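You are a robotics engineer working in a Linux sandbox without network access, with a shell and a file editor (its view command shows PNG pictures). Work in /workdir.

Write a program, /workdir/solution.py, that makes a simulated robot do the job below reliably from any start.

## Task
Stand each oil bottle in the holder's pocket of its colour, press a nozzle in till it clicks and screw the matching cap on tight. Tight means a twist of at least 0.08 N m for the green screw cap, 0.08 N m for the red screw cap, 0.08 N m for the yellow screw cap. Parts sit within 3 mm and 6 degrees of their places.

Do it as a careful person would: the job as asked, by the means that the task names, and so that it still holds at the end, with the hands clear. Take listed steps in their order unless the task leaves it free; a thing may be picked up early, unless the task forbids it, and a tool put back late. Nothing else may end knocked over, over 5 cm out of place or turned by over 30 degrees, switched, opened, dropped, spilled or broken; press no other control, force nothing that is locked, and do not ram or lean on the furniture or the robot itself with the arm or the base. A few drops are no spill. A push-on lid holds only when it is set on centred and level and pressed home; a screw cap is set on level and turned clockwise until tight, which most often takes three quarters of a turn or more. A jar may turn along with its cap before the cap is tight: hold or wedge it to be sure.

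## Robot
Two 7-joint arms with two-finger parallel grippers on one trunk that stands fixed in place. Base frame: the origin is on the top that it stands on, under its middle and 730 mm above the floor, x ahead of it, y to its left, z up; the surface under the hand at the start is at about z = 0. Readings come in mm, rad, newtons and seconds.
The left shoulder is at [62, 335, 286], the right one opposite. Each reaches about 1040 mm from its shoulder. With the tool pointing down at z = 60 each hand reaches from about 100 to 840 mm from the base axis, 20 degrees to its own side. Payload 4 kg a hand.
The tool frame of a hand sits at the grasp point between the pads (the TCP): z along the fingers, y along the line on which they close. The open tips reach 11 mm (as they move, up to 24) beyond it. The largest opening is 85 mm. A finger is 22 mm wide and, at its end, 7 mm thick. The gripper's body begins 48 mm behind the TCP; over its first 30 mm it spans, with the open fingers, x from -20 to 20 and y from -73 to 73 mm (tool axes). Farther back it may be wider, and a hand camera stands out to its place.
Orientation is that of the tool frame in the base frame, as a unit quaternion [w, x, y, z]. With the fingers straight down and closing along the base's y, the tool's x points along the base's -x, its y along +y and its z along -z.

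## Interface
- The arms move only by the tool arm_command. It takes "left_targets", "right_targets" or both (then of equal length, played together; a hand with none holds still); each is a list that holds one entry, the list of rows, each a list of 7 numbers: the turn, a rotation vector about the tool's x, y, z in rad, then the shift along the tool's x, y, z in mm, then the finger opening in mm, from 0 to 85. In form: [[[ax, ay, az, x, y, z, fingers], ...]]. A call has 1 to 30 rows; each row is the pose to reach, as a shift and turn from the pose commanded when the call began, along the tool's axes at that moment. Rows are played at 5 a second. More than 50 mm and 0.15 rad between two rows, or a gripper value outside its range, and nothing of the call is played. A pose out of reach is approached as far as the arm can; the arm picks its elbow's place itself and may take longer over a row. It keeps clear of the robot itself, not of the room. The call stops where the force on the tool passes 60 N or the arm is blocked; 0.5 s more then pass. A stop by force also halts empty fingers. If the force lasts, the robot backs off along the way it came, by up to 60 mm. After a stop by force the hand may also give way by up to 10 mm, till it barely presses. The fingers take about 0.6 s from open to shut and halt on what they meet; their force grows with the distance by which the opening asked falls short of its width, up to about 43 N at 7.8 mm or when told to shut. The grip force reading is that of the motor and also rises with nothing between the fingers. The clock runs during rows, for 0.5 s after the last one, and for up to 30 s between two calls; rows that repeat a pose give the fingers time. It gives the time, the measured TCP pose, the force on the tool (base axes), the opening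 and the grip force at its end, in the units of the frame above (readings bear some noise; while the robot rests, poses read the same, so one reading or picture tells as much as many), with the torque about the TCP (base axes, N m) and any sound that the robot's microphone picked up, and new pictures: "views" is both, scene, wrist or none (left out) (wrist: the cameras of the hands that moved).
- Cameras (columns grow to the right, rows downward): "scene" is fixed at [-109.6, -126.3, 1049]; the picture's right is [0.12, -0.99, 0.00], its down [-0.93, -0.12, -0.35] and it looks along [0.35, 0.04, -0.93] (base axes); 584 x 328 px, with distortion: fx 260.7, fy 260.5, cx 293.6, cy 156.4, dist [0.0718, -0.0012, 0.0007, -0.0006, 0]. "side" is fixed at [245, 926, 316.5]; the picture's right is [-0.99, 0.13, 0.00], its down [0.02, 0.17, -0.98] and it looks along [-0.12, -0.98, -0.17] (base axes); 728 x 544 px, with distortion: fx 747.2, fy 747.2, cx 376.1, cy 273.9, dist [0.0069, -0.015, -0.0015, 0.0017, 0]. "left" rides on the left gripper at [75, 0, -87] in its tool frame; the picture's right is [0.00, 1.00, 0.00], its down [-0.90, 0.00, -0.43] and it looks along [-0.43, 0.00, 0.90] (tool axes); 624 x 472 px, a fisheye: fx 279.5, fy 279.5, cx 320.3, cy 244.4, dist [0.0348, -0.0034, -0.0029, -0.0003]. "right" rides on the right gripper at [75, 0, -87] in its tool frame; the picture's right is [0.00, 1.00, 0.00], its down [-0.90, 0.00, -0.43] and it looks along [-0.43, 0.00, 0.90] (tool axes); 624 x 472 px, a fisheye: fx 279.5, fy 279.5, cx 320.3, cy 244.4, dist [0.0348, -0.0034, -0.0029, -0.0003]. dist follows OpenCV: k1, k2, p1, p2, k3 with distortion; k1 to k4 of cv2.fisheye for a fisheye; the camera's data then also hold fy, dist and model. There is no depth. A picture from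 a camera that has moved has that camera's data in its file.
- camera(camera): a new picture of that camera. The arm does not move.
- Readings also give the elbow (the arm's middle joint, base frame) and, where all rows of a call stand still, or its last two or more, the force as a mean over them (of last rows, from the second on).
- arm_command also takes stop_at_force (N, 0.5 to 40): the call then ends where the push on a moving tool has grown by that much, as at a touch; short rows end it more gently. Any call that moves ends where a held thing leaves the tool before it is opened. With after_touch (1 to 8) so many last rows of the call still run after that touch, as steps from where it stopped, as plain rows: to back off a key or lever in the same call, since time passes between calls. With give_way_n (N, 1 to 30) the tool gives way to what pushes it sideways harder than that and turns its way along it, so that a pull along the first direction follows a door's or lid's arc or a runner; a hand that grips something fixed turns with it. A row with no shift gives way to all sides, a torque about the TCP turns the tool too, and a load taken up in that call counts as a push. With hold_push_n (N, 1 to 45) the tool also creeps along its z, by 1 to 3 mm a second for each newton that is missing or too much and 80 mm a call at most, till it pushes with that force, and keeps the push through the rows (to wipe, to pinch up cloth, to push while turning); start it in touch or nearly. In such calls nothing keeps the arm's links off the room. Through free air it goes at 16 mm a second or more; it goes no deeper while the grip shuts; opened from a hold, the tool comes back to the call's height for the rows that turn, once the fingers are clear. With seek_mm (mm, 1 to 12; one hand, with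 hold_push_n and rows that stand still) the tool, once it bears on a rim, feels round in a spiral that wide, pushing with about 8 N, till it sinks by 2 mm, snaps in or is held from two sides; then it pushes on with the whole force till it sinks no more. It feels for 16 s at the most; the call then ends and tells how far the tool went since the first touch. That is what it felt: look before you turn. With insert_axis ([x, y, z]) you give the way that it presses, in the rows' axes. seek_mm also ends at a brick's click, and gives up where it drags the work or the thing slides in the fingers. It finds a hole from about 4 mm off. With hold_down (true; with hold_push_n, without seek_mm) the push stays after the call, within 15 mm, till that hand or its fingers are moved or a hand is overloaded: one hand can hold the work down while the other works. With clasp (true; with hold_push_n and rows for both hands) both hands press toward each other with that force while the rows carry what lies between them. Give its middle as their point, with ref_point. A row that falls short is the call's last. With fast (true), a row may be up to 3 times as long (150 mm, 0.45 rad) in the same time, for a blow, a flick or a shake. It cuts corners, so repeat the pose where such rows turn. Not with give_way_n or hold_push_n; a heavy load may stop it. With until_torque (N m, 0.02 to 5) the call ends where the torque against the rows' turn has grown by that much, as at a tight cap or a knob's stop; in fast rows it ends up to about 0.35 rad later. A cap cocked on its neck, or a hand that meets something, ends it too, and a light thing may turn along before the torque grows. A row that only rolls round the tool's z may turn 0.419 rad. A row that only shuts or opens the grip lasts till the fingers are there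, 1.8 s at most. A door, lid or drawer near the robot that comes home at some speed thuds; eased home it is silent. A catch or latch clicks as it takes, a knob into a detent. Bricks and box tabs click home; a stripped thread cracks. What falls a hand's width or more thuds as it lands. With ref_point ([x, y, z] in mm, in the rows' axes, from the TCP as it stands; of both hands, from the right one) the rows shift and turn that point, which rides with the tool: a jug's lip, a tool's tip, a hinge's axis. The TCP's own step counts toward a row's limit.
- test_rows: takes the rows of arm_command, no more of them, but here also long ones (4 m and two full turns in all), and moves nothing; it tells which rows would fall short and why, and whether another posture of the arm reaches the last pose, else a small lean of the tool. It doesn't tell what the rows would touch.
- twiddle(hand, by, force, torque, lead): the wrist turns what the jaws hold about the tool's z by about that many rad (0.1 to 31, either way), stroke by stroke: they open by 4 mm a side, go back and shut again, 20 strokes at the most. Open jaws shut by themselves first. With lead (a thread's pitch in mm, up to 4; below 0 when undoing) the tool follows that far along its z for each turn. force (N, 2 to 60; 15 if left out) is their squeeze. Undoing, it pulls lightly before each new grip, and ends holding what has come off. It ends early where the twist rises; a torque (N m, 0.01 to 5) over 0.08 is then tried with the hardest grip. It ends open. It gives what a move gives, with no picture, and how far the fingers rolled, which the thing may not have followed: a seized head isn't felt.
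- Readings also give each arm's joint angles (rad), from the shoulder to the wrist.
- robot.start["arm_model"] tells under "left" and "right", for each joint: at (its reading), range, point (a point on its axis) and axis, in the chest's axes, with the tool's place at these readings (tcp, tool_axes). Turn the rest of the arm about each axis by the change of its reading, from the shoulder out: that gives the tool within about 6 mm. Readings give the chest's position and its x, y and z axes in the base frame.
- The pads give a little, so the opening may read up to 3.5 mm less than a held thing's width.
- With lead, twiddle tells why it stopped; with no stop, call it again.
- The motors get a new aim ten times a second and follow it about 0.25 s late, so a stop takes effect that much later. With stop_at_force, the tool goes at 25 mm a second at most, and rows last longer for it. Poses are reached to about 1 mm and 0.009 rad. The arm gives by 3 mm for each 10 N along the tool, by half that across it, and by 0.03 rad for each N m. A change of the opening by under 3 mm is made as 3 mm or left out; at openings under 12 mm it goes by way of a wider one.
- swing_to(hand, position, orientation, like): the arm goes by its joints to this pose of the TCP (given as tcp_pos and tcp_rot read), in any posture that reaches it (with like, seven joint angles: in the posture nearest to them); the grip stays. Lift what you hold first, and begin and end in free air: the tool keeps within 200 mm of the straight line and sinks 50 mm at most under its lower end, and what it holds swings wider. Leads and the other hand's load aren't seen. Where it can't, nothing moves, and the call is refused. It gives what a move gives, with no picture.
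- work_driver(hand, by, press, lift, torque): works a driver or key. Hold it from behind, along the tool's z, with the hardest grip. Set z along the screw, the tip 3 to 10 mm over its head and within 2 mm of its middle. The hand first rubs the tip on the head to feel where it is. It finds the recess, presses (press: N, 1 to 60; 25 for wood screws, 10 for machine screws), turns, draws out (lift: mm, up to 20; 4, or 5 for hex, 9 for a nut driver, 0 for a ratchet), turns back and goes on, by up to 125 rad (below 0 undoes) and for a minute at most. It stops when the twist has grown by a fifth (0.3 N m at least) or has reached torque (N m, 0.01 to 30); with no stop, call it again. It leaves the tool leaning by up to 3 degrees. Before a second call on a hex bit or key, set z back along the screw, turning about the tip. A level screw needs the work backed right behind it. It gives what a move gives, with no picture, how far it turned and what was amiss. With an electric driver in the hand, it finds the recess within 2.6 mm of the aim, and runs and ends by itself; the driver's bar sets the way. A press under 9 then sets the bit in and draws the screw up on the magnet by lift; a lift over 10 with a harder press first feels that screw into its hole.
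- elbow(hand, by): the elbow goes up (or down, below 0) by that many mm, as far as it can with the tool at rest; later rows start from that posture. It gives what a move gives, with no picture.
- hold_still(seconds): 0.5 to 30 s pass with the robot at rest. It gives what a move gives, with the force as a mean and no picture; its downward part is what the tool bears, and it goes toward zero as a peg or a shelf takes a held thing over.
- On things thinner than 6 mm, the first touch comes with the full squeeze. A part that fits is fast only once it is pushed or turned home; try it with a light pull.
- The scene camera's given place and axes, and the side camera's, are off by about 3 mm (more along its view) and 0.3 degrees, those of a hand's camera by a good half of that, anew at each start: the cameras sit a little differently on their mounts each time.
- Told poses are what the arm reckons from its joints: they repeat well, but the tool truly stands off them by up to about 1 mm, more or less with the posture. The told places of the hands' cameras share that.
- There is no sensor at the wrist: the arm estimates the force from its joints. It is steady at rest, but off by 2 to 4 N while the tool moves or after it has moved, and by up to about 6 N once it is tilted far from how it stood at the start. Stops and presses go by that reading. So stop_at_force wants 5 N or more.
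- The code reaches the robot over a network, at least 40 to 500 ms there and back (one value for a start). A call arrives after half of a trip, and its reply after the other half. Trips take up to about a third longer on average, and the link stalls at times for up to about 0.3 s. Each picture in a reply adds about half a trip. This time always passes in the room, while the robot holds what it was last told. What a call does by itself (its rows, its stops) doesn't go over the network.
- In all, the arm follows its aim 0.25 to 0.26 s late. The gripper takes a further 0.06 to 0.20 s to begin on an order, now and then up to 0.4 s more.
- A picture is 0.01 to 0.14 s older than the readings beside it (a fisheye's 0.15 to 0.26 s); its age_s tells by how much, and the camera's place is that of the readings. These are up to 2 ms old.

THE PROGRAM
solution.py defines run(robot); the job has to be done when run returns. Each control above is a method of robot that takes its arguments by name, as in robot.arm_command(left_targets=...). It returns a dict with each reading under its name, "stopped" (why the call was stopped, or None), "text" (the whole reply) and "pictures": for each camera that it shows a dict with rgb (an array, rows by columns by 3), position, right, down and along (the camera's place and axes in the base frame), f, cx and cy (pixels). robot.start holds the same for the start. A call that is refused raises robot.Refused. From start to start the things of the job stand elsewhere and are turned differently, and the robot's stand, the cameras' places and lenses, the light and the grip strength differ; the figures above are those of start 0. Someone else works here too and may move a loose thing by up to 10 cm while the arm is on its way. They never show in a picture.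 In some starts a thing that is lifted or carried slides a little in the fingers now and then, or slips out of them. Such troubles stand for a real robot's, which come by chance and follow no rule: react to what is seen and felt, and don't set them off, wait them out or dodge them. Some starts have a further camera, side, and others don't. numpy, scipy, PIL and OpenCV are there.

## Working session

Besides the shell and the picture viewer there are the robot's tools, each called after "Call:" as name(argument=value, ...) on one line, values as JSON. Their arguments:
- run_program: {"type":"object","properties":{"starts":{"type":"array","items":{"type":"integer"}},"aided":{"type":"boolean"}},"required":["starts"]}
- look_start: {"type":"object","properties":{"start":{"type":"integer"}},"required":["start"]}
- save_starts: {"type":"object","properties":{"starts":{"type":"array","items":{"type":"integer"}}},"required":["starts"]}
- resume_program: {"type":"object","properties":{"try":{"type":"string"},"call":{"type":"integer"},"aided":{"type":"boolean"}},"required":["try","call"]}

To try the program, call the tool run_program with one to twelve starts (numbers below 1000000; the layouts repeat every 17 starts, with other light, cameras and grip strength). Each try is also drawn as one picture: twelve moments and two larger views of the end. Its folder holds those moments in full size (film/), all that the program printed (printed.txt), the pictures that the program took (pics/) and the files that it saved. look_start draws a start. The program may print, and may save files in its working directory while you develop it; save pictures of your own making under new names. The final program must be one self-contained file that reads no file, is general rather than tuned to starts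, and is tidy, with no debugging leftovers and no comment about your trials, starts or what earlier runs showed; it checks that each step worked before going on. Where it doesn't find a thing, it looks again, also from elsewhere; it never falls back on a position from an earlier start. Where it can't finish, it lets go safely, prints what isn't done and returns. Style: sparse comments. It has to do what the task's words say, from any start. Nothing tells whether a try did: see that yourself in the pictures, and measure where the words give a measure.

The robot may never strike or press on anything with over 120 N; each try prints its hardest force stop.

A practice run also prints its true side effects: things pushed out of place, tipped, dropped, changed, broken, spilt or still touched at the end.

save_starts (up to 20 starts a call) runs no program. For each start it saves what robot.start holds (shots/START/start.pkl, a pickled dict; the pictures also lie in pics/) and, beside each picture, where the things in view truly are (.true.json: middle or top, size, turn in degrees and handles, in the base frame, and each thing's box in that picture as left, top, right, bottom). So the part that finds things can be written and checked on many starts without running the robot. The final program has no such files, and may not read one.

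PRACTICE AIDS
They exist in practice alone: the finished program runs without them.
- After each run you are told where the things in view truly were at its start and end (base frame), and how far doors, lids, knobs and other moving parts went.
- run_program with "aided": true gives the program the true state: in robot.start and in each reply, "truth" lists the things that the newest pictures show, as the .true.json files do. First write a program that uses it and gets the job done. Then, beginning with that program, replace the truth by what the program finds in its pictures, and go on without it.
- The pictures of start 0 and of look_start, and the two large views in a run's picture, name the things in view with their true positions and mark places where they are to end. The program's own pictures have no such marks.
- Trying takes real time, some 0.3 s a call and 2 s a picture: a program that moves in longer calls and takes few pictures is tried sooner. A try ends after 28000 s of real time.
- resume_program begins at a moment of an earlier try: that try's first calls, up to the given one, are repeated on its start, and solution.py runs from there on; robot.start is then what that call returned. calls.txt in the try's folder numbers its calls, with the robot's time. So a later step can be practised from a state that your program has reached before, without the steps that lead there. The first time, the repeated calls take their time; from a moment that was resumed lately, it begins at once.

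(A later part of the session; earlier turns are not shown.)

```bash
cd /workdir && cat src/f_scene.py src/h_eyes.py
```

```text
# ---------------------------------------------------------------- where things are

FIXTURE_AREA = ((0, 1100), (-850, 850), 0.0)
PART_AREA = ((-80, 860), (-620, 700), 0.0)
SURE = 0.45


def lying(angles, y=Z, pitch=0):
    return [turn(a * DEG * Z) @ turn(-pitch * DEG * Y) @ frame(y, X) for a in angles]


def leaning(kind, T):
    return kind == "bottle" and 0.12 < abs(T[2, 2]) < 0.96


# The ways in which a part may rest; those of a fallen bottle are relative to its heading.
POSTURES = {"bottle": [turn(a * DEG * Z) for a in range(0, 180, 45)],
            "fallen": [R for pitch in (0, 22, -22, 48) for y in (Z, Y) for R in lying((0, 180), y, pitch)],
            "cap": lying(range(0, 180, 45)) + [np.eye(3)], "nozzle": lying(range(0, 360, 45)) + [np.eye(3)]}


class Scene:
    """What is known of the things on the table."""

    def __init__(self, posts):
        self.posts = posts
        self.fixtures = [Thing("leaflet", "white"), Thing("carton", "wood"), Thing("holder", "white"),
                         Thing("stand", "wood")]
        self.holder = self.fixtures[2]
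        self.bottles = [Thing("bottle", colour) for colour in COLOURS]
        self.caps = [Thing("cap", colour) for colour in COLOURS]
        self.nozzles = [Thing("nozzle", "white") for _ in COLOURS]
        self.parts = self.bottles + self.caps + self.nozzles
        self.things = self.fixtures + self.parts
        self.pockets, self.held, self.ghosts, self.expected = None, None, [], []

    def pocket(self, colour):
        return self.holder.T @ pose((self.pockets[colour], 0, POCKET_FLOOR))

    def solids(self, *without):
        there = [thing for thing in self.things if thing.T is not None and thing not in without]
        return [solid for thing in there for solid in thing.solids()] + self.expected

    def on_table(self, points):
        """Which points lie well between things that stand on the table."""
        feet = [apply(thing.T, SHAPES[thing.kind][0]) for thing in self.fixtures if thing.T is not None]
        feet = np.vstack(feet + [(60, 380, 0), (60, -380, 0)])
        hull = cv2.convexHull(feet[feet[:, 2] < 1, :2].astype(np.float32))
        return np.array([cv2.pointPolygonTest(hull, (float(x), float(y)), True) > 15 for x, y, _ in points])

    def missing(self):
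        return [thing for thing in self.things if thing.T is None and not thing.absent]

    def riders(self, bottle):
        return [part for part in self.nozzles + self.caps if part.seat is bottle]

    def shift(self, thing, T):
        for rider in self.riders(thing):
            rider.T = pose(np.append(T[:2, 3], rider.T[2, 3]), rider.T[:3, :3])
        thing.T = T

    def fit(self, views, thing, T, reach=8.0, known=False):
        """Fits a thing by its colour or, where it is known to be there, by any edges if these do better."""
        shifts, turns = (X, Y), () if thing.kind in ("cap", "nozzle") and abs(T[2, 2]) > 0.96 else (Z,)
        if leaning(thing.kind, T) and len(views) > 1:
            shifts = turns = (X, Y, Z)
        fits = [fit(views, model_of(thing.kind, tone), T, self.solids(thing), shifts, turns, reach)
                for tone in (thing.colour, "any")[:1 + known]]
        return max(fits, key=lambda f: f.score)

    def may_rest(self, thing, T, slack=3.0):
        """Whether there is room for a thing at a pose, and something to bear it."""
        kind, solids = thing.kind, self.solids(thing) + self.posts
        share, middle, low = 0.75 if kind == "nozzle" else 0.5, Z * height(kind) / 2, lowest(kind, T)
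        if low < -5 or clearance(apply(T, share * np.vstack(SHAPES[kind]) + (1 - share) * middle), 0.0, solids) <= 0:
            return False
        if leaning(kind, T):
            balls = thing_balls(kind, T)
            return clearance(balls[:, :3], balls[:, 3], solids) < 3 * slack
        return low < 5 or clearance(np.append(apply(T, middle)[:2], low)[None], 0.0, solids) < slack

    def tops(self, part):
        """Areas above the table on which a part that has fallen may have landed."""
        for fixture in self.fixtures[2:]:
            if part.last is not None and fixture.T is not None and fixture.colour != part.colour:
                corners = apply(fixture.T, SHAPES[fixture.kind][0])
                (x0, y0, _), (x1, y1, top) = corners.min(0), corners.max(0)
                yield (x0, x1), (y0, y1), top

    def sightings(self, views, thing, area, thorough):
        """Fits of a thing at the likeliest places in an area, the best first."""
        kind, screens = thing.kind, self.solids(thing)
        if thing in self.fixtures:
            screens = [s for other in self.fixtures if other.T is not None for s in other.solids()]
            places = search(views, kind, thing.colour, area, screens, 5)
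            fits = [self.fit(views, thing, standing(place, place[2]), 3 * PROBES[kind][0]) for place in places]
            return sorted(fits, key=lambda f: -f.score * (f.seen > 0.2))[:1]

        def rank(f):
            return 0.08 * leaning(kind, f.T) - f.score

        fits, probes = [], [kind] + ["fallen"] * (kind == "bottle" and (thorough or thing.last is not None))
        for probe, area in itertools.product(probes, [area, *self.tops(thing)]):
            for place in search(views, probe, thing.colour, area, screens, 8 if kind == "nozzle" else 3):
                tries = [resting(kind, place, turn(place[2] * Z) @ R, area[2]) for R in POSTURES[probe]]
                tries = [(T, self.fit(views, thing, T, 8 if probe == kind else 18))
                         for T in tries if self.may_rest(thing, T, 8)]
                good = [f for T, f in tries if self.may_rest(thing, f.T) and leaning(kind, T) == leaning(kind, f.T)]
                fits += sorted(good, key=rank)[:1]
        return sorted(fits, key=rank)

    def in_pocket(self, views, bottle):
        """Tells whether a bottle is seen standing in its pocket, and if so takes note of it."""
        pocket = self.pocket(bottle.colour)
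        f = self.fit(views, bottle, pocket, 4)
        if f.score < SURE or f.seen < 0.55 or apart(f.T, pocket)[0] > 5:
            return False
        bottle.lose()
        bottle.seat = self.holder
        self.shift(bottle, f.T)
        self.remember(bottle, views)
        return True

    def find(self, views, things=None, area=None, least=0.0, thorough=False):
        """Looks for things in an area, or all over the table; if thorough, also for bottles that have fallen."""
        found = {}
        for thing in things or self.missing():
            if thing in self.bottles and self.pockets and self.in_pocket(views, thing):
                continue
            if thing in self.caps and self.bottles[self.caps.index(thing)] in self.missing() and not thorough:
                continue
            if str(thing) not in found:
                whole = PART_AREA if thing in self.parts else FIXTURE_AREA
                found[str(thing)] = self.sightings(views, thing, area or whole, thorough)
                dbg(thing, [(round(f.score, 2), round(f.seen, 1)) for f in found[str(thing)]]) if VERB else 0  #DBG
            for f in found[str(thing)]:
                doubted = sum(length(f.T[:3, 3] - place) < 30 for name, place in self.ghosts if name == str(thing))
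                needed = SURE + 0.12 * (thing.kind in ("nozzle", "holder")) + 0.08 * doubted
                # From one side alone, a standing bottle and a fallen one can look alike.
                twice = thing in self.bottles and (f.T[2, 2] < 0.5 or thing.T is None and thing.last is not None)
                if f.score > max(needed, least) and f.seen > (1.3 if twice else 0.55) and self.may_rest(thing, f.T):
                    thing.lose()
                    thing.T = f.T
                    self.remember(thing, views)
                    dbg("found", thing, thing.centre.round(1), thing.axis.round(2), round(f.score, 2), round(f.seen, 1))  #DBG
                    break

    def remember(self, thing, views):
        """Keeps the views that show a thing best, and turns a cap's pose end for end if they call for it."""
        model, solids = model_of(thing.kind, thing.colour), self.solids(thing)
        worth = {view: contour(view, model, thing.T, solids)[1] * view.scale(thing.centre) * view.trust
                 for view in thing.views + views}
        thing.views = [view for view in sorted(worth, key=worth.get, reverse=True)[:4] if worth[view] > 0.02]
        if thing.kind == "cap":
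            thing.evidence += open_end(views, thing.T, solids)
            if thing.evidence < 0:
                thing.T, thing.evidence = thing.T @ pose(Z * CAP_HEIGHT, turn(np.pi * Y)), -thing.evidence

    def lookalikes(self, part):
        """Other poses at the same place that look much the same from afar."""
        turns = []
        if part.kind == "nozzle":
            turns = POSTURES["nozzle"] + lying(range(0, 360, 45), pitch=22) * (part.last is not None)
        elif part.kind == "bottle" and not part.upright:
            turns = [part.T[:3, :3] @ turn(np.pi * Y)]
        return [resting(part.kind, part.centre, R, lowest(part.kind, part.T)) for R in turns]

    def follow(self, view):
        """Checks all things against a new view, and refines their poses or finds where they have gone."""
        for thing in self.things:
            if thing.T is None or thing is self.held or view in thing.views or thing.seat in self.bottles:
                continue
            loose, scale = thing in self.parts and not thing.seat, view.scale(thing.centre)
            f = self.fit([view], thing, thing.T, 6 if thing in self.parts else 12)
            if f.seen < 0.15 or thing.seat and min(f.score, scale, 1.5 * unit(view.eye - thing.centre)[2]) < 0.6:
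                continue
            if loose and scale > 0.75 and f.seen > 0.6:
                other = max((self.fit([view], thing, T) for T in self.lookalikes(thing)), key=lambda f: f.score, default=f)
                if other.score > max(0.65, f.score + 0.08) and other.T[:3, 2] @ thing.axis < 0.95:
                    dbg("turned", thing, other.T[:3, 2], round(f.score, 2), round(other.score, 2))  #DBG
                    f, thing.T, thing.views = other, other.T, []
            shift = length(apply(f.T, Z * height(thing.kind) / 2) - thing.centre)
            if f.score > SURE and shift < (3 + 2 / scale if thing in self.parts else 12):
                self.remember(thing, [view])
                thing.doubts = 0
                joint = self.fit(thing.views, thing, thing.T, 4) if view in thing.views else None
                if joint and joint.score > SURE:
                    self.shift(thing, joint.T)
            elif loose and f.seen > 0.7 and self.fit([view], thing, thing.T, 2, True).score < SURE:
                dbg("doubt", thing, round(f.score, 2), round(f.seen, 2), round(shift, 1))  #DBG
                before, (x, y, _) = thing.T, thing.centre
                thing.doubts += 1
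                self.find([view], [thing], ((x - 130, x + 130), (y - 130, y + 130), 0.0), f.score + 0.25)
                if thing.T is before and (f.score < 0.3 or thing.doubts > 2):
                    dbg("lost", thing)  #DBG
                    self.ghosts.append((str(thing), before[:3, 3]))
                    thing.lose()

    def read_labels(self, views):
        """Tells which pocket has which colour from the labels on the holder's side."""
        solids, places = self.solids(self.holder), (-POCKET_PITCH, 0, POCKET_PITCH)
        votes = np.zeros((3, 3))
        for side, view, (k, x) in itertools.product((1, -1), views, enumerate(places)):
            points = apply(self.holder.T, [(x + dx, side * 35, z) for dx in range(-28, 29, 7) for z in (12, 20, 28)])
            facing = side * unit(view.eye - points.mean(0)) @ self.holder.T[:3, 1]
            if facing * view.scale(points[0]) > 0.08:
                rgb, seen = view.sample(view.project(points)), view.sees(points, solids)
                votes[k] += [np.mean(view.tone(colour, rgb) * seen) for colour in COLOURS]
        orders = sorted(itertools.permutations(range(3)), key=lambda order: -votes[order, range(3)].sum())
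        dbg("labels", votes.round(1).tolist())  #DBG
        if votes[orders[0], range(3)].sum() > votes[orders[1], range(3)].sum() + 0.6:
            self.pockets = {colour: places[k] for colour, k in zip(COLOURS, orders[0])}


# ---------------------------------------------------------------- looking about

def other_hand(hand):
    return HANDS[hand == "left"]


class Scout:
    """Takes pictures, and takes the empty hands to where they are needed."""

    def __init__(self, body, scene, planner):
        self.body, self.scene, self.planner = body, scene, planner
        self.first_views = {camera: [] for camera in ("scene", *HANDS)}
        self.tints, self.errors, self.visited = {}, {}, []

    def view(self, camera, picture):
        body, screens = self.body, MAST[:3]
        for hand, arm in body.arms.items():
            links = arm.link_solids(body.joints(hand), body.opening[hand])
            own = links[:2] + finger_solids(body.tool(hand), min(body.width(hand), OPEN))
            screens = screens + arm.column + (own if hand == camera else links)
        view = View(picture, body.tool(camera) if camera in HANDS else None, screens)
        first, fresh = self.first_views[camera], [view]
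        if len(first) < 5 and (camera == "scene" or body.width(camera) > OPEN - 1) or not first:
            first.append(view)
            fresh, self.tints[camera] = first, table_tint(first)
            if camera in HANDS:
                self.errors[camera] = camera_error(first) if body.width(camera) > OPEN - 1 else np.zeros(3)
        for each in fresh:
            each.gauge(self.tints[camera], self.scene.solids())
            if camera in HANDS:
                each.eye = each.told + each.tool[:3, :3] @ self.errors[camera]
        return view

    def picture(self, camera):
        self.body.call("hold_still", seconds=0.5)
        return self.view(camera, self.body.call("camera", camera=camera)["pictures"][camera])

    def look(self, camera):
        view = self.picture(camera)
        self.scene.follow(view)
        return view

    def ceiling(self):
        """The height above which nothing that is unknown or that someone has moved can stand."""
        return 275.0 if any(thing.T is None and not thing.absent for thing in self.scene.fixtures[:2]) else SAFE_HEIGHT - 25

    def rise(self, hand):
        body, solids = self.body, self.scene.solids(self.scene.held)
        T, balls = body.aim[hand], hand_balls(body.opening[hand])
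        if hand_clearance(T[None], balls, [], -self.ceiling())[0] > 20:
            return
        ways = [way for way, _ in self.planner.way_up(hand, T, body.opening[hand], solids)] or [-T[:3, 2], Z]
        lift = self.ceiling() + 45 - (apply(T, balls[:, :3])[:, 2] - balls[:, 3]).min()
        for way in ways:
            goal = moved(T, way / max(way[2], 0.4) * lift)
            if body.can_follow(hand, between(T, goal)) or way is ways[-1]:
                body.go(hand, goal)
                return

    def travel(self, hand, q):
        """Parks the other arm and swings this one, both above everything."""
        solids = self.scene.solids(self.scene.held) + [slab(self.ceiling())]
        for each in HANDS:
            self.rise(each)
        self.body.park(other_hand(hand), solids)
        self.body.swing(hand, q, solids)
        self.planner.last_hand = hand

    def park(self):
        for hand in HANDS:
            self.rise(hand)
        for hand in sorted(HANDS, key=lambda hand: hand != self.planner.last_hand):
            self.body.park(hand, self.scene.solids() + [slab(self.ceiling())])

    def visit(self, points, weights, facing=None, without=None):
        """Takes a picture from where the points show best, and, where given, from the sides that they face."""
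        body, planner, solids = self.body, self.planner, self.scene.solids()
        heights = (330,) if self.ceiling() > 200 else (195, 260, 330)
        tools = np.array([pose(p, downward(a * np.pi / 4)) for a in range(8)
                          for p in itertools.product(range(90, 760, 70), range(-450, 560, 70), heights)])
        cameras = tools @ CAMERA_IN_TOOL

        def worth(cameras):
            rays = points - cameras[:, None, :3, 3]
            value = weights * ramp(280 / length(rays), 0.4, 0.75 if len(points) > 50 else 1.3)
            if facing is not None:
                value = value * ramp(-(unit(rays) * facing).sum(-1), 0.2, 0.65)
            x, y, z = np.moveaxis(unit(rays) @ cameras[:, :3, :3], -1, 0)
            return value * (z > 0.6) * (y > -0.7) * (y < np.where(np.abs(x) < 0.22, 0.45, 0.1))

        value = worth(cameras).sum(1)
        for eye in self.visited[-6:]:
            value *= 0.3 + 0.7 * ramp(length(cameras[:, :3, 3] - eye), 40, 160)
        index = np.argsort(-value)[:500]
        options = []
        for hand in HANDS:
            q, cost = planner.postures(hand, tools[index], solids + [slab(self.ceiling())])
            cost += 0.3 * np.abs(q - body.joints(hand)).max(-1)
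            clear = np.isfinite(cost).any(1) & (planner.gaps(hand, tools[index], OPEN, solids) > 25)
            for i in np.flatnonzero(clear)[:40]:
                k, view, j = np.nanargmin(cost[i]), copy.copy(self.first_views[hand][0]), index[i]
                view.eye, view.R = cameras[j, :3, 3], cameras[j, :3, :3].T
                view.screens = MAST[:3] + finger_solids(tools[j], OPEN) + self.scene.posts
                all_ = worth(cameras[j, None])[0]
                share = all_ @ view.sees(points, self.scene.solids(without)) / max(all_.sum(), 1e-9)
                options.append((value[j] * share / (12 + cost[i, k]), hand, j, q[i, k]))
        for _, hand, j, q in sorted(options, key=lambda option: -option[0])[:5]:
            q = planner.follows(hand, q, [tools[j]], solids)
            if q is not None:
                self.visited.append(cameras[j, :3, 3])
                self.rise(hand)
                if body.opening[hand] < OPEN:
                    body.jaws(hand, OPEN)
                self.travel(hand, q)
                return self.look(hand)
        raise Trouble("no place to look from")

    def search(self, views, looks=10):
        """Looks from more and more places until all things are found."""
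        scene, points = self.scene, TABLE_POINTS[::7] + 12 * Z
        for look in range(looks + 1):
            scene.find(views, thorough=look > 2)
            missing = scene.missing()
            if look >= 5:
                for thing in set(missing) & set(scene.fixtures) - {scene.holder}:
                    thing.absent = True
            if not missing or look == looks:
                return
            middle = (300, 0, 0) if scene.holder.T is None else scene.holder.centre
            centres = [middle if thing.last is None else thing.last[:3, 3] for thing in missing]
            spread = [300 if thing.last is None else 110 + 40 * look for thing in missing]
            weights = sum(np.exp(-0.5 * (length(points - c) / s) ** 2) for c, s in zip(centres, spread))
            weights *= clearance(points[:, None], 0, scene.solids()) > 0
            for view in views:
                weights *= 1 - 0.85 * view.sees(points, scene.solids()) * ramp(view.scale(points), 0.4, 0.65) * view.trust
            views = views + [self.visit(points, weights)]

    def survey(self):
        scene = self.scene
        for hand in HANDS:
            self.view(hand, self.body.robot.start["pictures"][hand])
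        self.park()
        views = [self.picture(camera) for camera in ("scene", *HANDS)]
        self.search(views)
        views = [view for first in self.first_views.values() for view in first]
        for _ in range(9 * (scene.holder.T is not None)):
            scene.read_labels(views)
            if scene.pockets:
                break
            sides = np.array([(x, y, 20) for x in (-POCKET_PITCH, 0, POCKET_PITCH) for y in (-38, 38)])
            points, facing = apply(scene.holder.T, sides), np.sign(sides[:, 1:2]) * scene.holder.T[:3, 1]
            shown = sum(v.sees(points, scene.solids()) * v.scale(points) * ramp((unit(v.eye - points) * facing).sum(1), 0, 1)
                        for v in views)
            near = (facing * points).sum(1) < 0
            views.append(self.visit(points, (1 + near) / (0.3 + shown), facing))

    def inspect(self, thing):
        """Has a closer look at a part as long as it isn't plain which way it points."""
        for _ in range(4):
            if thing.T is None or thing.looks > 2:
                return
            if thing.kind == "cap" and thing.evidence < 0.7:
                facing = np.array([-thing.axis, thing.axis])
                target = thing.centre + 22 * facing, np.ones(2), facing
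            elif thing.doubts or max([view.scale(thing.centre) for view in thing.views], default=0) < 0.6:
                target = thing.centre[None], np.ones(1)
            else:
                return
            thing.looks += 1
            self.visit(*target, without=thing)
```

```bash
cd /workdir && cat src/g_plan.py
```

```text
# ---------------------------------------------------------------- planning

SAFE_HEIGHT = 160.0
STANDOFF = {"bottle": 70.0, "cap": 55.0, "nozzle": 55.0}
SLIDE = 22.0
SWIVELS = (0.0, 0.4, -0.4, 0.8, -0.8, 1.2, -1.2)
# Along the axis of each part: the stretch that the pads can hold, and how low they may reach for it to go home.
GRIP_ZONE = {"bottle": (20, 86, 64), "cap": (0, 38, 9), "nozzle": (8, 18, 9)}

Grip = namedtuple("Grip", "T tool width cost direct")
Pick = namedtuple("Pick", "cost hand grip opening way high q")
Plan = namedtuple("Plan", "thing pick goal path target")


def back(T, by):
    return T @ pose((0, 0, -by))


def closing_frames(thing):
    """The part's pose, turned about its axis so that its y is a line on which the jaws may close."""
    if thing.kind == "bottle":
        frames = [(thing.T @ pose(R=turn(k * np.pi / 2 * Z)), 46.0 if k % 2 else 28.0, 2.0 * (k % 2)) for k in range(4)]
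        return [(T, width, cost + 5 * abs(T[2, 1])) for T, width, cost in frames if abs(T[2, 1]) < 0.72]
    width = 28.0 if thing.kind == "cap" else 18.0
    if abs(thing.axis[2]) > 0.96:
        return [(thing.T @ pose(R=turn(a * DEG * Z)), width, 0.0) for a in range(0, 360, 15)]
    level = pose(thing.T[:3, 3], frame(np.cross(Z, thing.axis), thing.axis))
    rolls = (0, 15, -15, 30, -30) if thing.kind == "cap" else (0, 12, -12)
    return [(level @ pose(R=turn((roll + half) * DEG * Z)), width, abs(roll) / 8) for roll in rolls for half in (0, 180)]


def grips(thing, floor):
    """Ways to hold a part that rests at the height floor."""
    low, high, limit = GRIP_ZONE[thing.kind]
    for T, width, cost in closing_frames(thing):
        tip, balls = tip_reach(width), hand_balls(width + 6)
        corners = np.array([(11, 0, tip), (-11, 0, tip), (-11, 0, tip - 37), (11, 0, tip - 37)])
        edge = np.linspace(corners, np.roll(corners, 1, 0), 60).reshape(-1, 3)
        for lean in range(-170, 181, 10):
            R = turn(lean * DEG * Y) @ downward()
            if (T[:3, :3] @ R)[2, 2] > -0.25:
                continue
            across, _, along = (edge @ R.T).T
            side, depth = -1 if lean > 0 else 1, 11.0 if thing.kind != "cap" else 11 + abs(np.sin(lean * DEG))
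            shift = side * (depth - (side * across).max())
            if abs(T[2, 0]) > 0.5:
                room = (apply(T @ pose((shift, 0, 0), R), balls[:, :3])[:, 2] - balls[:, 3]).min() - floor - 1.8
                shift, depth = shift + min(room, 0) / -T[2, 0], depth + min(room, 0) / abs(T[2, 0])
            if depth < 3.5:
                continue
            held = along[np.abs(across + shift) < 0.5]
            over_neck = along[np.abs(across + shift) < (5.5 if thing.kind == "nozzle" else 99)]
            for rise, direct in ((limit - over_neck.min(), True), ((low + high - held.min() - held.max()) / 2, False)):
                contact = min(high, held.max() + rise) - max(low, held.min() + rise)
                if contact > 4 and (abs(lean) <= 80 if direct else thing.kind != "bottle" or not thing.upright):
                    tool = T @ pose((shift, 0, rise), R)
                    yield Grip(thing.T if thing.kind == "bottle" else T, tool, width, cost + 8 / contact + 6 * (1 + tool[2, 2]), direct)


def rough_grips(thing, floor, fineness):
    """Ways to hold a small lying part askew, which will do to get it out of a corner."""
    points = apply(thing.T, np.vstack(SHAPES[thing.kind])) - thing.centre
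    for skew in range(0, 360, 15):
        y = turn(skew * DEG * Z) @ unit(thing.axis * (1, 1, 0))
        width, middle = float(np.ceil(np.ptp(points @ y) / 2) * 2), ((points @ y).min() + (points @ y).max()) / 2
        for lean, offset in itertools.product(np.arange(-45, 46, 15 / fineness), np.arange(-6, 7, 6 / fineness ** 2)):
            R = frame(y, -Z) @ turn(lean * DEG * Y)
            tip = np.append(thing.centre[:2], floor + 1.6 + 11 * abs(R[2, 0])) + middle * y + offset * np.cross(y, Z)
            across, _, along = (thing.centre - tip) @ R
            if abs(across) < 9 and along < -2.5:
                cost = 7 + 3 * abs(np.sin(2 * skew * DEG)) + abs(across) / 6 + 6 * (1 + R[2, 2])
                yield Grip(thing.T, back(pose(tip, R), tip_reach(width)), width, cost, False)


class Planner:
    """Finds grips, postures and paths that keep clear of everything known."""

    def __init__(self, body, scene):
        self.body, self.scene = body, scene
        self.last_hand, self.failed, self.taken = None, [], []

    def has_failed(self, hand, tool):
        return any(np.all(np.less(apart(tool, pick.grip.tool), (20, 0.33))) for pick in self.failed if pick.hand == hand)

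    def postures(self, hand, tools, solids):
        """For each tool pose and swivel, the joint angles and what they cost; the cost is inf where they won't do."""
        arm = self.body.arms[hand]
        q = np.stack([arm.solve(tools, swivel) for swivel in SWIVELS], 1)
        cost, slack = np.full(q.shape[:2], np.inf), arm.slack(q)
        good = (slack > 0.08) & (q[..., 3] > 0.4)
        if good.any():
            gap = arm.link_clearance(q[good], solids + self.body.own_solids(hand, True)[1])
            cost[good] = np.where(gap > 12, 30 / np.maximum(gap, 1) + 0.25 / slack[good], np.inf)
        return q, cost + np.abs(SWIVELS) + 0.5 * (hand != self.last_hand)

    def follows(self, hand, q, poses, solids):
        """The posture at the end of a path, or None if the arm can't go along it."""
        arm = self.body.arms[hand]
        postures = arm.follow(q, poses)
        if postures is not None and arm.link_clearance(postures, solids + self.body.own_solids(hand, True)[1]).min() > 8:
            return postures[-1]

    def gaps(self, hand, tools, opening, solids, offsets=(pose(),), shifts=(0 * Z,)):
        """Least gap of the hand at each of the tools, moved by offsets in its own axes and by shifts."""
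        poses = np.stack([tools @ offset + np.pad(np.reshape(shift, (3, 1)), ((0, 1), (3, 0)))
                          for offset in offsets for shift in shifts])
        gaps = hand_clearance(poses.reshape(-1, 4, 4), hand_balls(opening), solids + self.body.own_solids(hand, True)[0], 12)
        return gaps.reshape(len(poses), -1).min(0) - 99 * (gaps.reshape(len(poses), -1) < 0).any(0)

    def way_up(self, hand, T, opening, solids):
        """A direction in which the hand can leave for the safe height, and its pose there."""
        balls = hand_balls(opening)
        rise = max(SAFE_HEIGHT + 25 - (apply(T, balls[:, :3])[:, 2] - balls[:, 3]).min(), 1.0)
        ways = [Z, unit(Z - T[:3, 2]), -T[:3, 2]] + [unit(2 * Z + heading(a)) for a in np.arange(8) * np.pi / 4]
        least = min(self.gaps(hand, T[None], opening, solids)[0] - 1, 8)
        for way in ways:
            high = moved(T, way / max(way[2], 0.4) * rise)
            gaps = self.gaps(hand, between(T, high, 15), opening, solids)
            if way[2] > 0.4 and gaps.min() > least and gaps[-1] > 11:
                yield way / way[2], high

    def picks(self, thing, direct):
        """Ways to take a part from where it is, the easiest first."""
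        floor = lowest(thing.kind, thing.T)
        options = [g for g in grips(thing, floor) if g.direct or not direct]
        if direct or thing.kind == "bottle" or abs(thing.axis[2]) > 0.5:
            return self.rate(thing, options)
        picks = self.rate(thing, options + list(rough_grips(thing, floor, 1)))
        return picks if len(picks) > 30 else self.rate(thing, options + list(rough_grips(thing, floor, 2)))

    def rate(self, thing, options):
        """Those of the grips that a hand can take, the easiest first."""
        solids, standoff, picks = self.scene.solids(thing), STANDOFF[thing.kind], []
        for hand, width in itertools.product(HANDS, {g.width for g in options}):
            same = [g for g in options if g.width == width and not self.has_failed(hand, g.tool)]
            if not same:
                continue
            tools = np.array([g.tool for g in same])
            q, cost = self.postures(hand, tools, solids)
            index = np.flatnonzero(np.isfinite(cost).any(1))
            if len(index):
                shut = self.gaps(hand, tools[index], width, solids, shifts=(0 * Z, 10 * Z, 20 * Z))
                offsets = [back(pose(), d) for d in np.linspace(0, standoff, 5)]
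                plays = np.array([9.0, 6.0, 3.5])
                gaps = np.array([np.minimum(shut, self.gaps(hand, tools[index], width + 2 * play, solids, offsets))
                                 for play in plays])
                risk = np.where(gaps > 1.0, 12 / np.maximum(gaps, 1) + 10 / plays[:, None], np.inf)
                for i, risk, play in zip(index, risk.min(0), plays[risk.argmin(0)]):
                    picks += [Pick(same[i].cost + risk + cost[i, k], hand, same[i], width + 2 * play, None, None, q[i, k])
                              for k in np.argsort(cost[i])[:3] if np.isfinite(risk + cost[i, k])]
        return sorted(picks, key=lambda pick: pick.cost)

    def approach(self, thing, pick):
        """Completes a pick with the way down to it; also gives the posture at the grip."""
        solids, before = self.scene.solids(thing), back(pick.grip.tool, STANDOFF[thing.kind])
        q = self.follows(pick.hand, pick.q, [pick.grip.tool], solids)
        for way, high in self.way_up(pick.hand, before, pick.opening, solids + thing.solids()) if q is not None else ():
            top = self.follows(pick.hand, q, through([pick.grip.tool, before, high], 40), solids)
            if top is not None:
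                return pick._replace(way=way, high=high, q=top), q
        return None, None

    def drops(self, thing, pick, goals, hover, solids):
        """What it costs to let go of the part at each of the goals."""
        grip = pick.grip
        tools = goals @ inverse(grip.T) @ grip.tool
        cost = self.postures(pick.hand, tools, solids)[1].min(1)
        good = np.isfinite(cost)
        if good.any():
            gaps = np.minimum(self.gaps(pick.hand, tools[good], grip.width, solids, shifts=np.linspace(0, hover, 3)[:, None] * Z),
                              self.gaps(pick.hand, tools[good], grip.width + 12, solids,
                                        [back(pose(), d) for d in np.linspace(0, STANDOFF[thing.kind], 4)]))
            table = hand_clearance(tools[good], hand_balls(grip.width), [])
            cost[good] += np.where((gaps > 4) & (table > 1.2), 30 / np.maximum(gaps, 1), np.inf)
        spin = length(turn_vector(grip.tool[:3, :3].T @ tools[:, :3, :3]))
        return cost + 6 * (1 + tools[:, 2, 2]) + 0.7 * spin

    def carry(self, thing, hand, q, start, way, held, width, goal, hover):
        """Tool poses that take a held part from a clear start to hover above its goal, or None."""
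        solids, end = self.scene.solids(thing), goal @ inverse(held)
        over = moved(end, hover * Z)
        balls = np.vstack([hand_balls(width), thing_balls(thing.kind, held)])
        slid = [thing_balls(thing.kind, back(held, by)) for by in (0, SLIDE)[:1 + (thing.kind == "bottle")]]
        roomy = np.vstack([hand_balls(width), np.vstack(slid) + (0, 0, 0, 8)])
        around = solids + self.body.own_solids(hand, True)[0]
        aside = unit(np.cross(Z, over[:3, 3] - start[:3, 3]))
        tries = 0
        for rise, detour in sorted(itertools.product((0, 45, 90, 135, 190, 250), (0, 70, -70, 150, -150)),
                                   key=lambda o: o[0] + 0.4 * abs(o[1])):
            a = moved(start, way * rise)
            b = moved(over, Z * max(12, a[2, 3] - over[2, 3]))
            middle = between(a, b, 1e9, 1e9)[0]
            middle[:3, :3] = a[:3, :3] @ turn(turn_vector(a[:3, :3].T @ b[:3, :3]) / 2)
            middle[:3, 3] = (a[:3, 3] + b[:3, 3]) / 2 + detour * aside
            if hand_clearance(through([a, middle, b], 12, 0.05), roomy, around).min() < 9:
                continue
            if hand_clearance(through([start, a], 12), balls, around).min() < 1:
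                continue
            path = through([start, a, middle, b, over], 30, 0.12)
            last = self.follows(hand, q, [*path, end, back(end, STANDOFF[thing.kind])], solids)
            if last is not None:
                return path
            tries += 1
            if tries > 2:
                break

    def transfer(self, thing, picks, goals_for, hover, target=None, accept=None, patience=25):
        """The easiest plan that takes a part to one of the goals that goals_for gives for a grip."""
        solids = self.scene.solids(thing)
        if target in self.scene.bottles:
            solids = self.scene.solids(thing, target, *self.scene.riders(target)) + target.solids()[:1]
        options, known = [], {}
        for pick in picks:
            key = (pick.hand, (inverse(pick.grip.T) @ pick.grip.tool).round(1).tobytes(), pick.grip.T.round(2).tobytes())
            if len(options) > 40 and pick.cost > picks[0].cost + 4:
                break
            if key not in known:
                goals = np.array(goals_for(pick.grip))
                known[key] = goals, self.drops(thing, pick, goals, hover, solids)
            goals, costs = known[key]
            options += [(pick.cost + costs[k] + 0.5 * n, pick, goals[k])
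                        for n, k in enumerate(np.argsort(costs)[:8]) if np.isfinite(costs[k])]
        approaches, failures = {}, {}
        while options and patience:
            _, pick, goal = options.pop(int(np.argmin([cost + failures.get(id(p.grip), 0) for cost, p, _ in options])))
            if id(pick) not in approaches:
                approaches[id(pick)] = self.approach(thing, pick)
            (full, q), grip = approaches[id(pick)], pick.grip
            failures[id(grip)] = failures.get(id(grip), 0) + 0.7
            if full is not None:
                patience -= 1
                start = back(grip.tool, STANDOFF[thing.kind])
                q = self.follows(pick.hand, q, [moved(grip.tool, 15 * Z), start], solids)
                held = inverse(grip.tool) @ grip.T
                path = None if q is None else self.carry(thing, pick.hand, q, start, full.way, held, grip.width, goal, hover)
                if path is not None and (accept is None or accept(goal)):
                    return Plan(thing, full, goal, path, target)

    def target(self, thing):
        """What takes a part, or None if that isn't ready for it."""
        scene = self.scene
        if thing.kind == "bottle":
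            return scene.holder
        if thing.kind == "nozzle":
            return next((b for b in scene.bottles if b.done and not scene.riders(b)), None)
        return next((b for b in scene.bottles if b.colour == thing.colour and any(n.done for n in scene.riders(b))), None)

    def home(self, thing, target):
        """A plan that takes a part to its place in one go."""
        if thing.kind == "bottle":
            seat, hover = self.scene.pocket(thing.colour), HOLDER_HEIGHT - POCKET_FLOOR + 14 + SLIDE
        else:
            rise, hover = (CAP_LOOSE, 44.0) if thing.kind == "cap" else (NOZZLE_HOME, 22.0)
            seat = target.T @ pose(rise * Z)
        goals = [seat @ pose(R=turn(spin * DEG * Z)) for spin in range(0, 360, 180 if thing.kind == "bottle" else 15)]
        return self.transfer(thing, self.picks(thing, True), lambda grip: goals, hover, target)

    def from_above(self, bottle, level, opening):
        """A hand and its posture well above a bottle, from which it can go down to a level and turn freely."""
        body, solids = self.body, self.scene.solids(bottle, *self.scene.riders(bottle))
        tools = np.array([pose(np.append(bottle.centre[:2], level), downward(a * DEG)) for a in range(0, 360, 30)])
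        options = []
        for hand in HANDS:
            q, cost = self.postures(hand, tools, solids)
            cost += 0.3 * np.abs(q - body.joints(hand)).max(-1) + np.abs(q[..., 6]) / 2
            cost += length(bottle.centre - body.arms[hand].shoulder) / 150
            cost += 40 / np.maximum(self.gaps(hand, tools, opening, solids), 0.1)[:, None]
            options += [(cost[i, k], hand, tools[i], q[i, k]) for i, k in np.argwhere(np.isfinite(cost))]
        for _, hand, tool, q in sorted(options, key=lambda option: option[0])[:12]:
            high = pose(np.append(tool[:2, 3], SAFE_HEIGHT + 65), tool[:3, :3])
            q = self.follows(hand, q, [tool, *between(tool, high)], solids)
            if q is not None:
                return hand, q
        raise Trouble(f"no hand can reach the top of the {bottle}")

    def free_spots(self, thing):
        """Roomy places on the table, not far from a part and from the holder."""
        scene = self.scene
        points = np.stack(np.meshgrid(np.arange(120, 640, 20.0), np.arange(-400, 500, 20.0), [12.0]), -1).reshape(-1, 1, 3)
        solids = scene.solids(thing) + MAST + scene.posts + [rod(p, p + 40 * Z, 60) for p in self.taken]
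        tall = [s for s in solids if s.corners()[:, 2].max() > 90]
        room = np.minimum(clearance(points, 0, solids, 75), clearance(points + 70 * Z, 0, tall, 200) / 1.6)
        points = points[:, 0]
        worth = room - 0.04 * length(points - thing.centre) - 0.06 * length(points - scene.holder.centre)
        worth[(room < 32) | (length(points - thing.centre) < 25) | ~scene.on_table(points)] = -np.inf
        spots = []
        while len(spots) < 4 and np.isfinite(worth.max()):
            spots.append(points[worth.argmax()])
            worth[length(points - spots[-1]) < 90] = -np.inf
        return spots

    def aside(self, thing, handy):
        """A plan that puts a part down elsewhere, at a pose that handy approves of."""
        spots, before = self.free_spots(thing), thing.T

        def goals(grip):
            rests = [np.eye(3)]
            if abs(thing.axis[2]) < 0.5:
                rests = [grip.T[:3, :3]] + rests * (thing.kind == "bottle")
            elif not thing.upright:
                rests += [turn(side * np.pi / 2 * Y) for side in (1, -1)]
            return [resting(thing.kind, spot, turn(a * DEG * Z) @ R) for spot in spots for R in rests for a in range(0, 360, 30)]

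        def accept(goal):
            thing.T = goal
            try:
                return handy(thing)
            finally:
                thing.T = before

        return self.transfer(thing, self.picks(thing, False), goals, 50.0, accept=accept) if spots else None
```

```bash
cd /workdir && grep -n "" runs/024_start95/out.txt | sed -n '/green cap left to green bottle/,/won.t go in/p' | cut -c1-200 | head -70; echo; grep -n "" runs/024_start94/out.txt | sed -n '/close green cap 0.92 1.0 \[0.1 0.3/,/did not get/p' | cut -c1-260 | head -20
```

```text
284:  # ===== green cap left to green bottle tilts 25 70
285:  .[292] t523.1 swing_to left  p[340.7, -228.5, 210.1] tilt12 F[-0.8, -0.7, 0.2] w10.4/0.1 dq 0.02  
286:  .[293] t526.8 swing_to left  p[384.8, -302.3, 216.3] tilt25 F[-0.4, -0.1, 0.3] w10.4/0.2 dq 0.04  
287:  .[296] t530.7 arm_command left  p[385.9, -302.8, 82.2] tilt25 F[-1.3, 0.2, 0.8] w46.4/0.0  
288:  # close green cap 0.86 1.0 [ 0.3 -0.4  0. ] [ 0.8 -0.5  0. ]
289:  .[299] t533.2 arm_command left  p[385.7, -302.9, 82.6] tilt25 F[-0.7, 0.6, 0.5] w46.4/0.0  
290:  .[300] t536.1 arm_command left {'stop_at_force': 8} p[408.4, -297.0, 32.9] tilt25 F[-1.3, -0.9, 0.3] w46.4/0.0  
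291:  .[301] t537.9 arm_command left  p[408.5, -297.6, 33.1] tilt25 F[-0.3, -0.1, 0.9] w26.8/18.6  
292:  .[302] t539.1 arm_command left  p[408.5, -297.6, 33.1] tilt25 F[-0.3, -0.1, 0.8] w26.8/27.7  
293:  # width 26.8 28.0
294:  .[303] t540.1 arm_command left  p[408.3, -297.3, 48.0] tilt25 F[-0.9, -1.3, -0.2] w26.8/27.6  
295:  .[304] t544.9 arm_command left  p[271.9, 77.7, 188.7] tilt70 F[-1.2, -1.1, 0.3] w26.8/27.9  
296:  # off cap -4.0 -2.0
297:  # hand green cap - TRUE [-0.4 -1.2  2.7] tilt 0 (expected 0)
298:  .[305] t547.2 arm_command left {'stop_at_force': 6} p[272.6, 76.7, 164.1] tilt70 F[-1.0, 0.1, 1.9] w26.8/27.4 stopped in row 8 (left hand): the force on the tool changed by as much 
299:  .[306] t548.3 arm_command left {'stop_at_force': 6} p[272.4, 76.8, 164.1] tilt70 F[-1.2, -0.4, 2.3] w26.8/27.6 stopped in row 2 (left hand): the force on the tool changed by as much 
300:  # lower 19.6
301:  .[307] t549.2 arm_command left  p[275.3, 77.6, 168.2] tilt70 F[-1.1, -0.4, 0.1] w26.8/27.6  
302:  .[308] t550.4 arm_command left {'stop_at_force': 6} p[274.9, 77.9, 163.7] tilt70 F[-0.5, -0.2, 2.4] w26.8/27.7 stopped in row 3 (left hand): the force on the tool changed by as much 
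303:  .[309] t551.5 arm_command left {'stop_at_force': 6} p[275.2, 78.2, 163.5] tilt70 F[-1.8, -1.0, 2.6] w26.8/27.4 stopped in row 2 (left hand): the force on the tool changed by as much 
304:  # lower 19.0
305:  .[310] t552.5 arm_command left  p[269.8, 76.4, 167.6] tilt70 F[-1.7, -0.2, 1.5] w26.8/27.7  
306:  .[311] t553.8 arm_command left {'stop_at_force': 6} p[269.5, 76.4, 164.1] tilt70 F[-0.1, -2.2, 1.4] w26.8/27.6 stopped in row 3 (left hand): the force on the tool changed by as much 
307:  .[312] t554.8 arm_command left {'stop_at_force': 6} p[269.6, 76.4, 164.1] tilt70 F[-1.7, -1.1, 0.5] w26.8/27.9 stopped in row 2 (left hand): the force on the tool changed by as much 
308:  # lower 19.6
309:  .[313] t555.8 arm_command left  p[274.3, 80.0, 168.3] tilt70 F[0.0, -0.3, -0.8] w26.8/27.3  
310:  .[314] t557.1 arm_command left {'stop_at_force': 6} p[274.0, 80.0, 163.3] tilt70 F[-1.0, -0.6, 1.1] w26.8/27.8 stopped in row 4 (left hand): the force on the tool changed by as much 
311:  .[315] t558.1 arm_command left {'stop_at_force': 6} p[273.9, 80.0, 163.4] tilt70 F[-2.1, -0.8, 1.0] w26.8/27.4 stopped in row 2 (left hand): the force on the tool changed by as much 
312:  # lower 18.9
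313:  .[316] t559.1 arm_command left  p[270.8, 74.3, 166.8] tilt70 F[-1.5, 0.5, 0.2] w26.8/27.3  
314:  .[317] t560.3 arm_command left {'stop_at_force': 6} p[270.5, 74.2, 164.3] tilt70 F[-1.3, 0.1, 1.1] w26.8/27.3 stopped in row 3 (left hand): the force on the tool changed by as much 
315:  .[318] t561.3 arm_command left {'stop_at_force': 6} p[270.3, 74.1, 164.2] tilt70 F[-0.6, -0.2, 1.6] w26.8/26.6 stopped in row 2 (left hand): the force on the tool changed by as much 
316:  # lower 19.7
317:  .[319] t562.3 arm_command left  p[270.9, 79.7, 168.1] tilt70 F[-0.8, -0.2, 1.9] w26.8/27.4  
318:  .[320] t563.6 arm_command left {'stop_at_force': 6} p[270.9, 79.4, 164.0] tilt70 F[-0.6, 0.0, 0.9] w26.8/27.2 stopped in row 4 (left hand): the force on the tool changed by as much 
319:  .[321] t564.7 arm_command left {'stop_at_force': 6} p[270.9, 79.6, 164.0] tilt70 F[-0.9, -1.2, 2.2] w26.8/27.6 stopped in row 3 (left hand): the force on the tool changed by as much 
320:  # lower 19.5
321:  .[322] t565.7 arm_command left  p[274.1, 74.7, 168.1] tilt70 F[-0.4, 0.4, 2.1] w26.8/27.3  
322:  .[323] t567.0 arm_command left {'stop_at_force': 6} p[273.3, 75.1, 163.9] tilt70 F[-0.2, 0.4, 2.6] w26.8/28.3 stopped in row 4 (left hand): the force on the tool changed by as much 
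323:  .[324] t568.1 arm_command left {'stop_at_force': 6} p[273.7, 75.2, 163.9] tilt70 F[-1.6, 0.3, 2.8] w26.8/27.7 stopped in row 2 (left hand): the force on the tool changed by as much 
324:  # lower 19.4
325:  .[325] t569.3 arm_command left  p[273.6, 75.3, 189.0] tilt70 F[-1.3, -0.3, 0.4] w26.8/27.6  
326:  .[326] t575.9 arm_command left  p[388.8, -250.2, 95.9] tilt16 F[-0.5, -0.2, 0.9] w26.8/27.6  
327:  .[327] t577.4 arm_command left  p[387.5, -303.5, 81.7] tilt25 F[-1.6, 0.9, 0.3] w26.8/27.3  
328:  .[328] t580.4 arm_command left {'stop_at_force': 6} p[409.8, -296.3, 40.8] tilt25 F[-1.0, -1.5, 0.1] w26.8/27.1  
329:  # lower -1.6
330:  .[329] t581.6 arm_command left {'stop_at_force': 6} p[410.1, -297.1, 33.0] tilt25 F[-0.6, 0.3, 3.8] w26.8/27.9  
331:  # lower 0.6
332:  .[330] t583.0 arm_command left  p[409.6, -296.2, 29.9] tilt25 F[-1.1, 0.6, 0.5] w40.1/0.0  
333:  .[331] t584.4 arm_command left  p[387.0, -302.9, 80.3] tilt25 F[-0.2, 0.3, -0.1] w40.1/0.1  
334:the green cap won't go in; trying again
408:  # ===== green cap left to green bottle tilts 25 70
409:  .[407] t857.1 swing_to left  p[371.0, -180.5, 184.5] tilt9 F[-0.5, 0.8, 0.9] w0.0/27.3 dq 0.01  
410:  .[408] t863.8 swing_to left  p[433.7, -254.1, 215.9] tilt25 F[-0.3, -0.2, -0.5] w0.0/27.2 dq 0.05  
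411:  .[411] t867.2 arm_command left  p[387.2, -302.5, 82.6] tilt25 F[-0.6, 0.9, 1.3] w46.4/0.0  
412:  # close green cap 0.87 1.0 [-0.1 -0.1  0. ] [-0.2 -0.1  0. ]
413:  .[414] t869.5 arm_command left  p[387.3, -302.0, 82.4] tilt25 F[-0.8, 0.9, 1.0] w46.4/0.0  
414:  .[415] t872.3 arm_command left {'stop_at_force': 8} p[409.0, -295.3, 31.5] tilt25 F[-0.2, -0.7, 1.9] w46.4/0.1  
415:  .[416] t874.1 arm_command left  p[408.9, -296.0, 32.2] tilt25 F[-0.5, 0.0, 1.5] w27.6/18.1  
416:  # width 27.6 28.0
417:  .[417] t875.1 arm_command left  p[409.0, -296.6, 47.8] tilt25 F[1.4, -0.1, -0.2] w27.6/17.7  
418:  .[418] t880.0 arm_command left  p[273.1, 79.3, 188.5] tilt70 F[-1.0, 0.5, 0.1] w27.6/18.2  
419:  # off cap -3.0 -1.0
420:  # hand green cap - TRUE [-0.8 -0.7  3.1] tilt 0 (expected 0)
421:  .[419] t883.3 arm_command left {'stop_at_force': 6} p[274.2, 79.3, 144.1] tilt70 F[-0.8, 0.1, 2.2] w27.6/17.3 stopped in row 13 (left hand): the force on the tool changed by as muc 
422:  # lower -0.4
423:  .[420] t884.9 arm_command left  p[274.2, 79.3, 144.1] tilt70 F[-0.8, -0.2, 1.2] w40.1/0.0  
424:  .[421] t886.3 arm_command left  p[310.3, 116.4, 162.7] tilt70 F[-1.7, -1.1, 1.2] w40.1/0.1  
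425:  .[424] t889.3 arm_command left  p[310.1, 116.0, 248.3] tilt70 F[-1.0, -1.0, 1.0] w40.1/0.0  
426:  .[425] t891.7 swing_to left  p[264.7, 99.3, 199.6] tilt42 F[0.2, -0.5, 1.1] w40.1/0.0 dq 0.03  

302:  # close green cap 0.92 1.0 [0.1 0.3 0. ] [0.4 0.5 0. ]
303:  .[305] t786.5 arm_command left  p[172.0, -309.1, 78.4] tilt33 F[0.9, 0.5, 1.8] w40.0/0.2  
304:  .[306] t789.5 arm_command left {'stop_at_force': 8} p[161.5, -332.9, 39.1] tilt33 F[-0.2, 1.8, 0.9] w40.0/0.0  {'left hand out of reach, approached as far as the arm can': "row 11 (row 11: the arm would meet the robot's body; short by 4.0 mm and 0.0 rad)
305:  .[307] t790.7 arm_command left {'stop_at_force': 8} p[161.9, -332.8, 39.6] tilt33 F[-0.1, 1.7, 0.9] w40.0/0.1  {'left hand out of reach, approached as far as the arm can': "row 1 (row 1: the arm would meet the robot's body; short by 4.0 mm and 0.0 rad)"}
306:  .[308] t792.4 arm_command left  p[172.0, -309.4, 77.5] tilt33 F[2.0, -0.1, 0.2] w40.0/0.1  
307:the left hand did not get to the green cap; trying again
```

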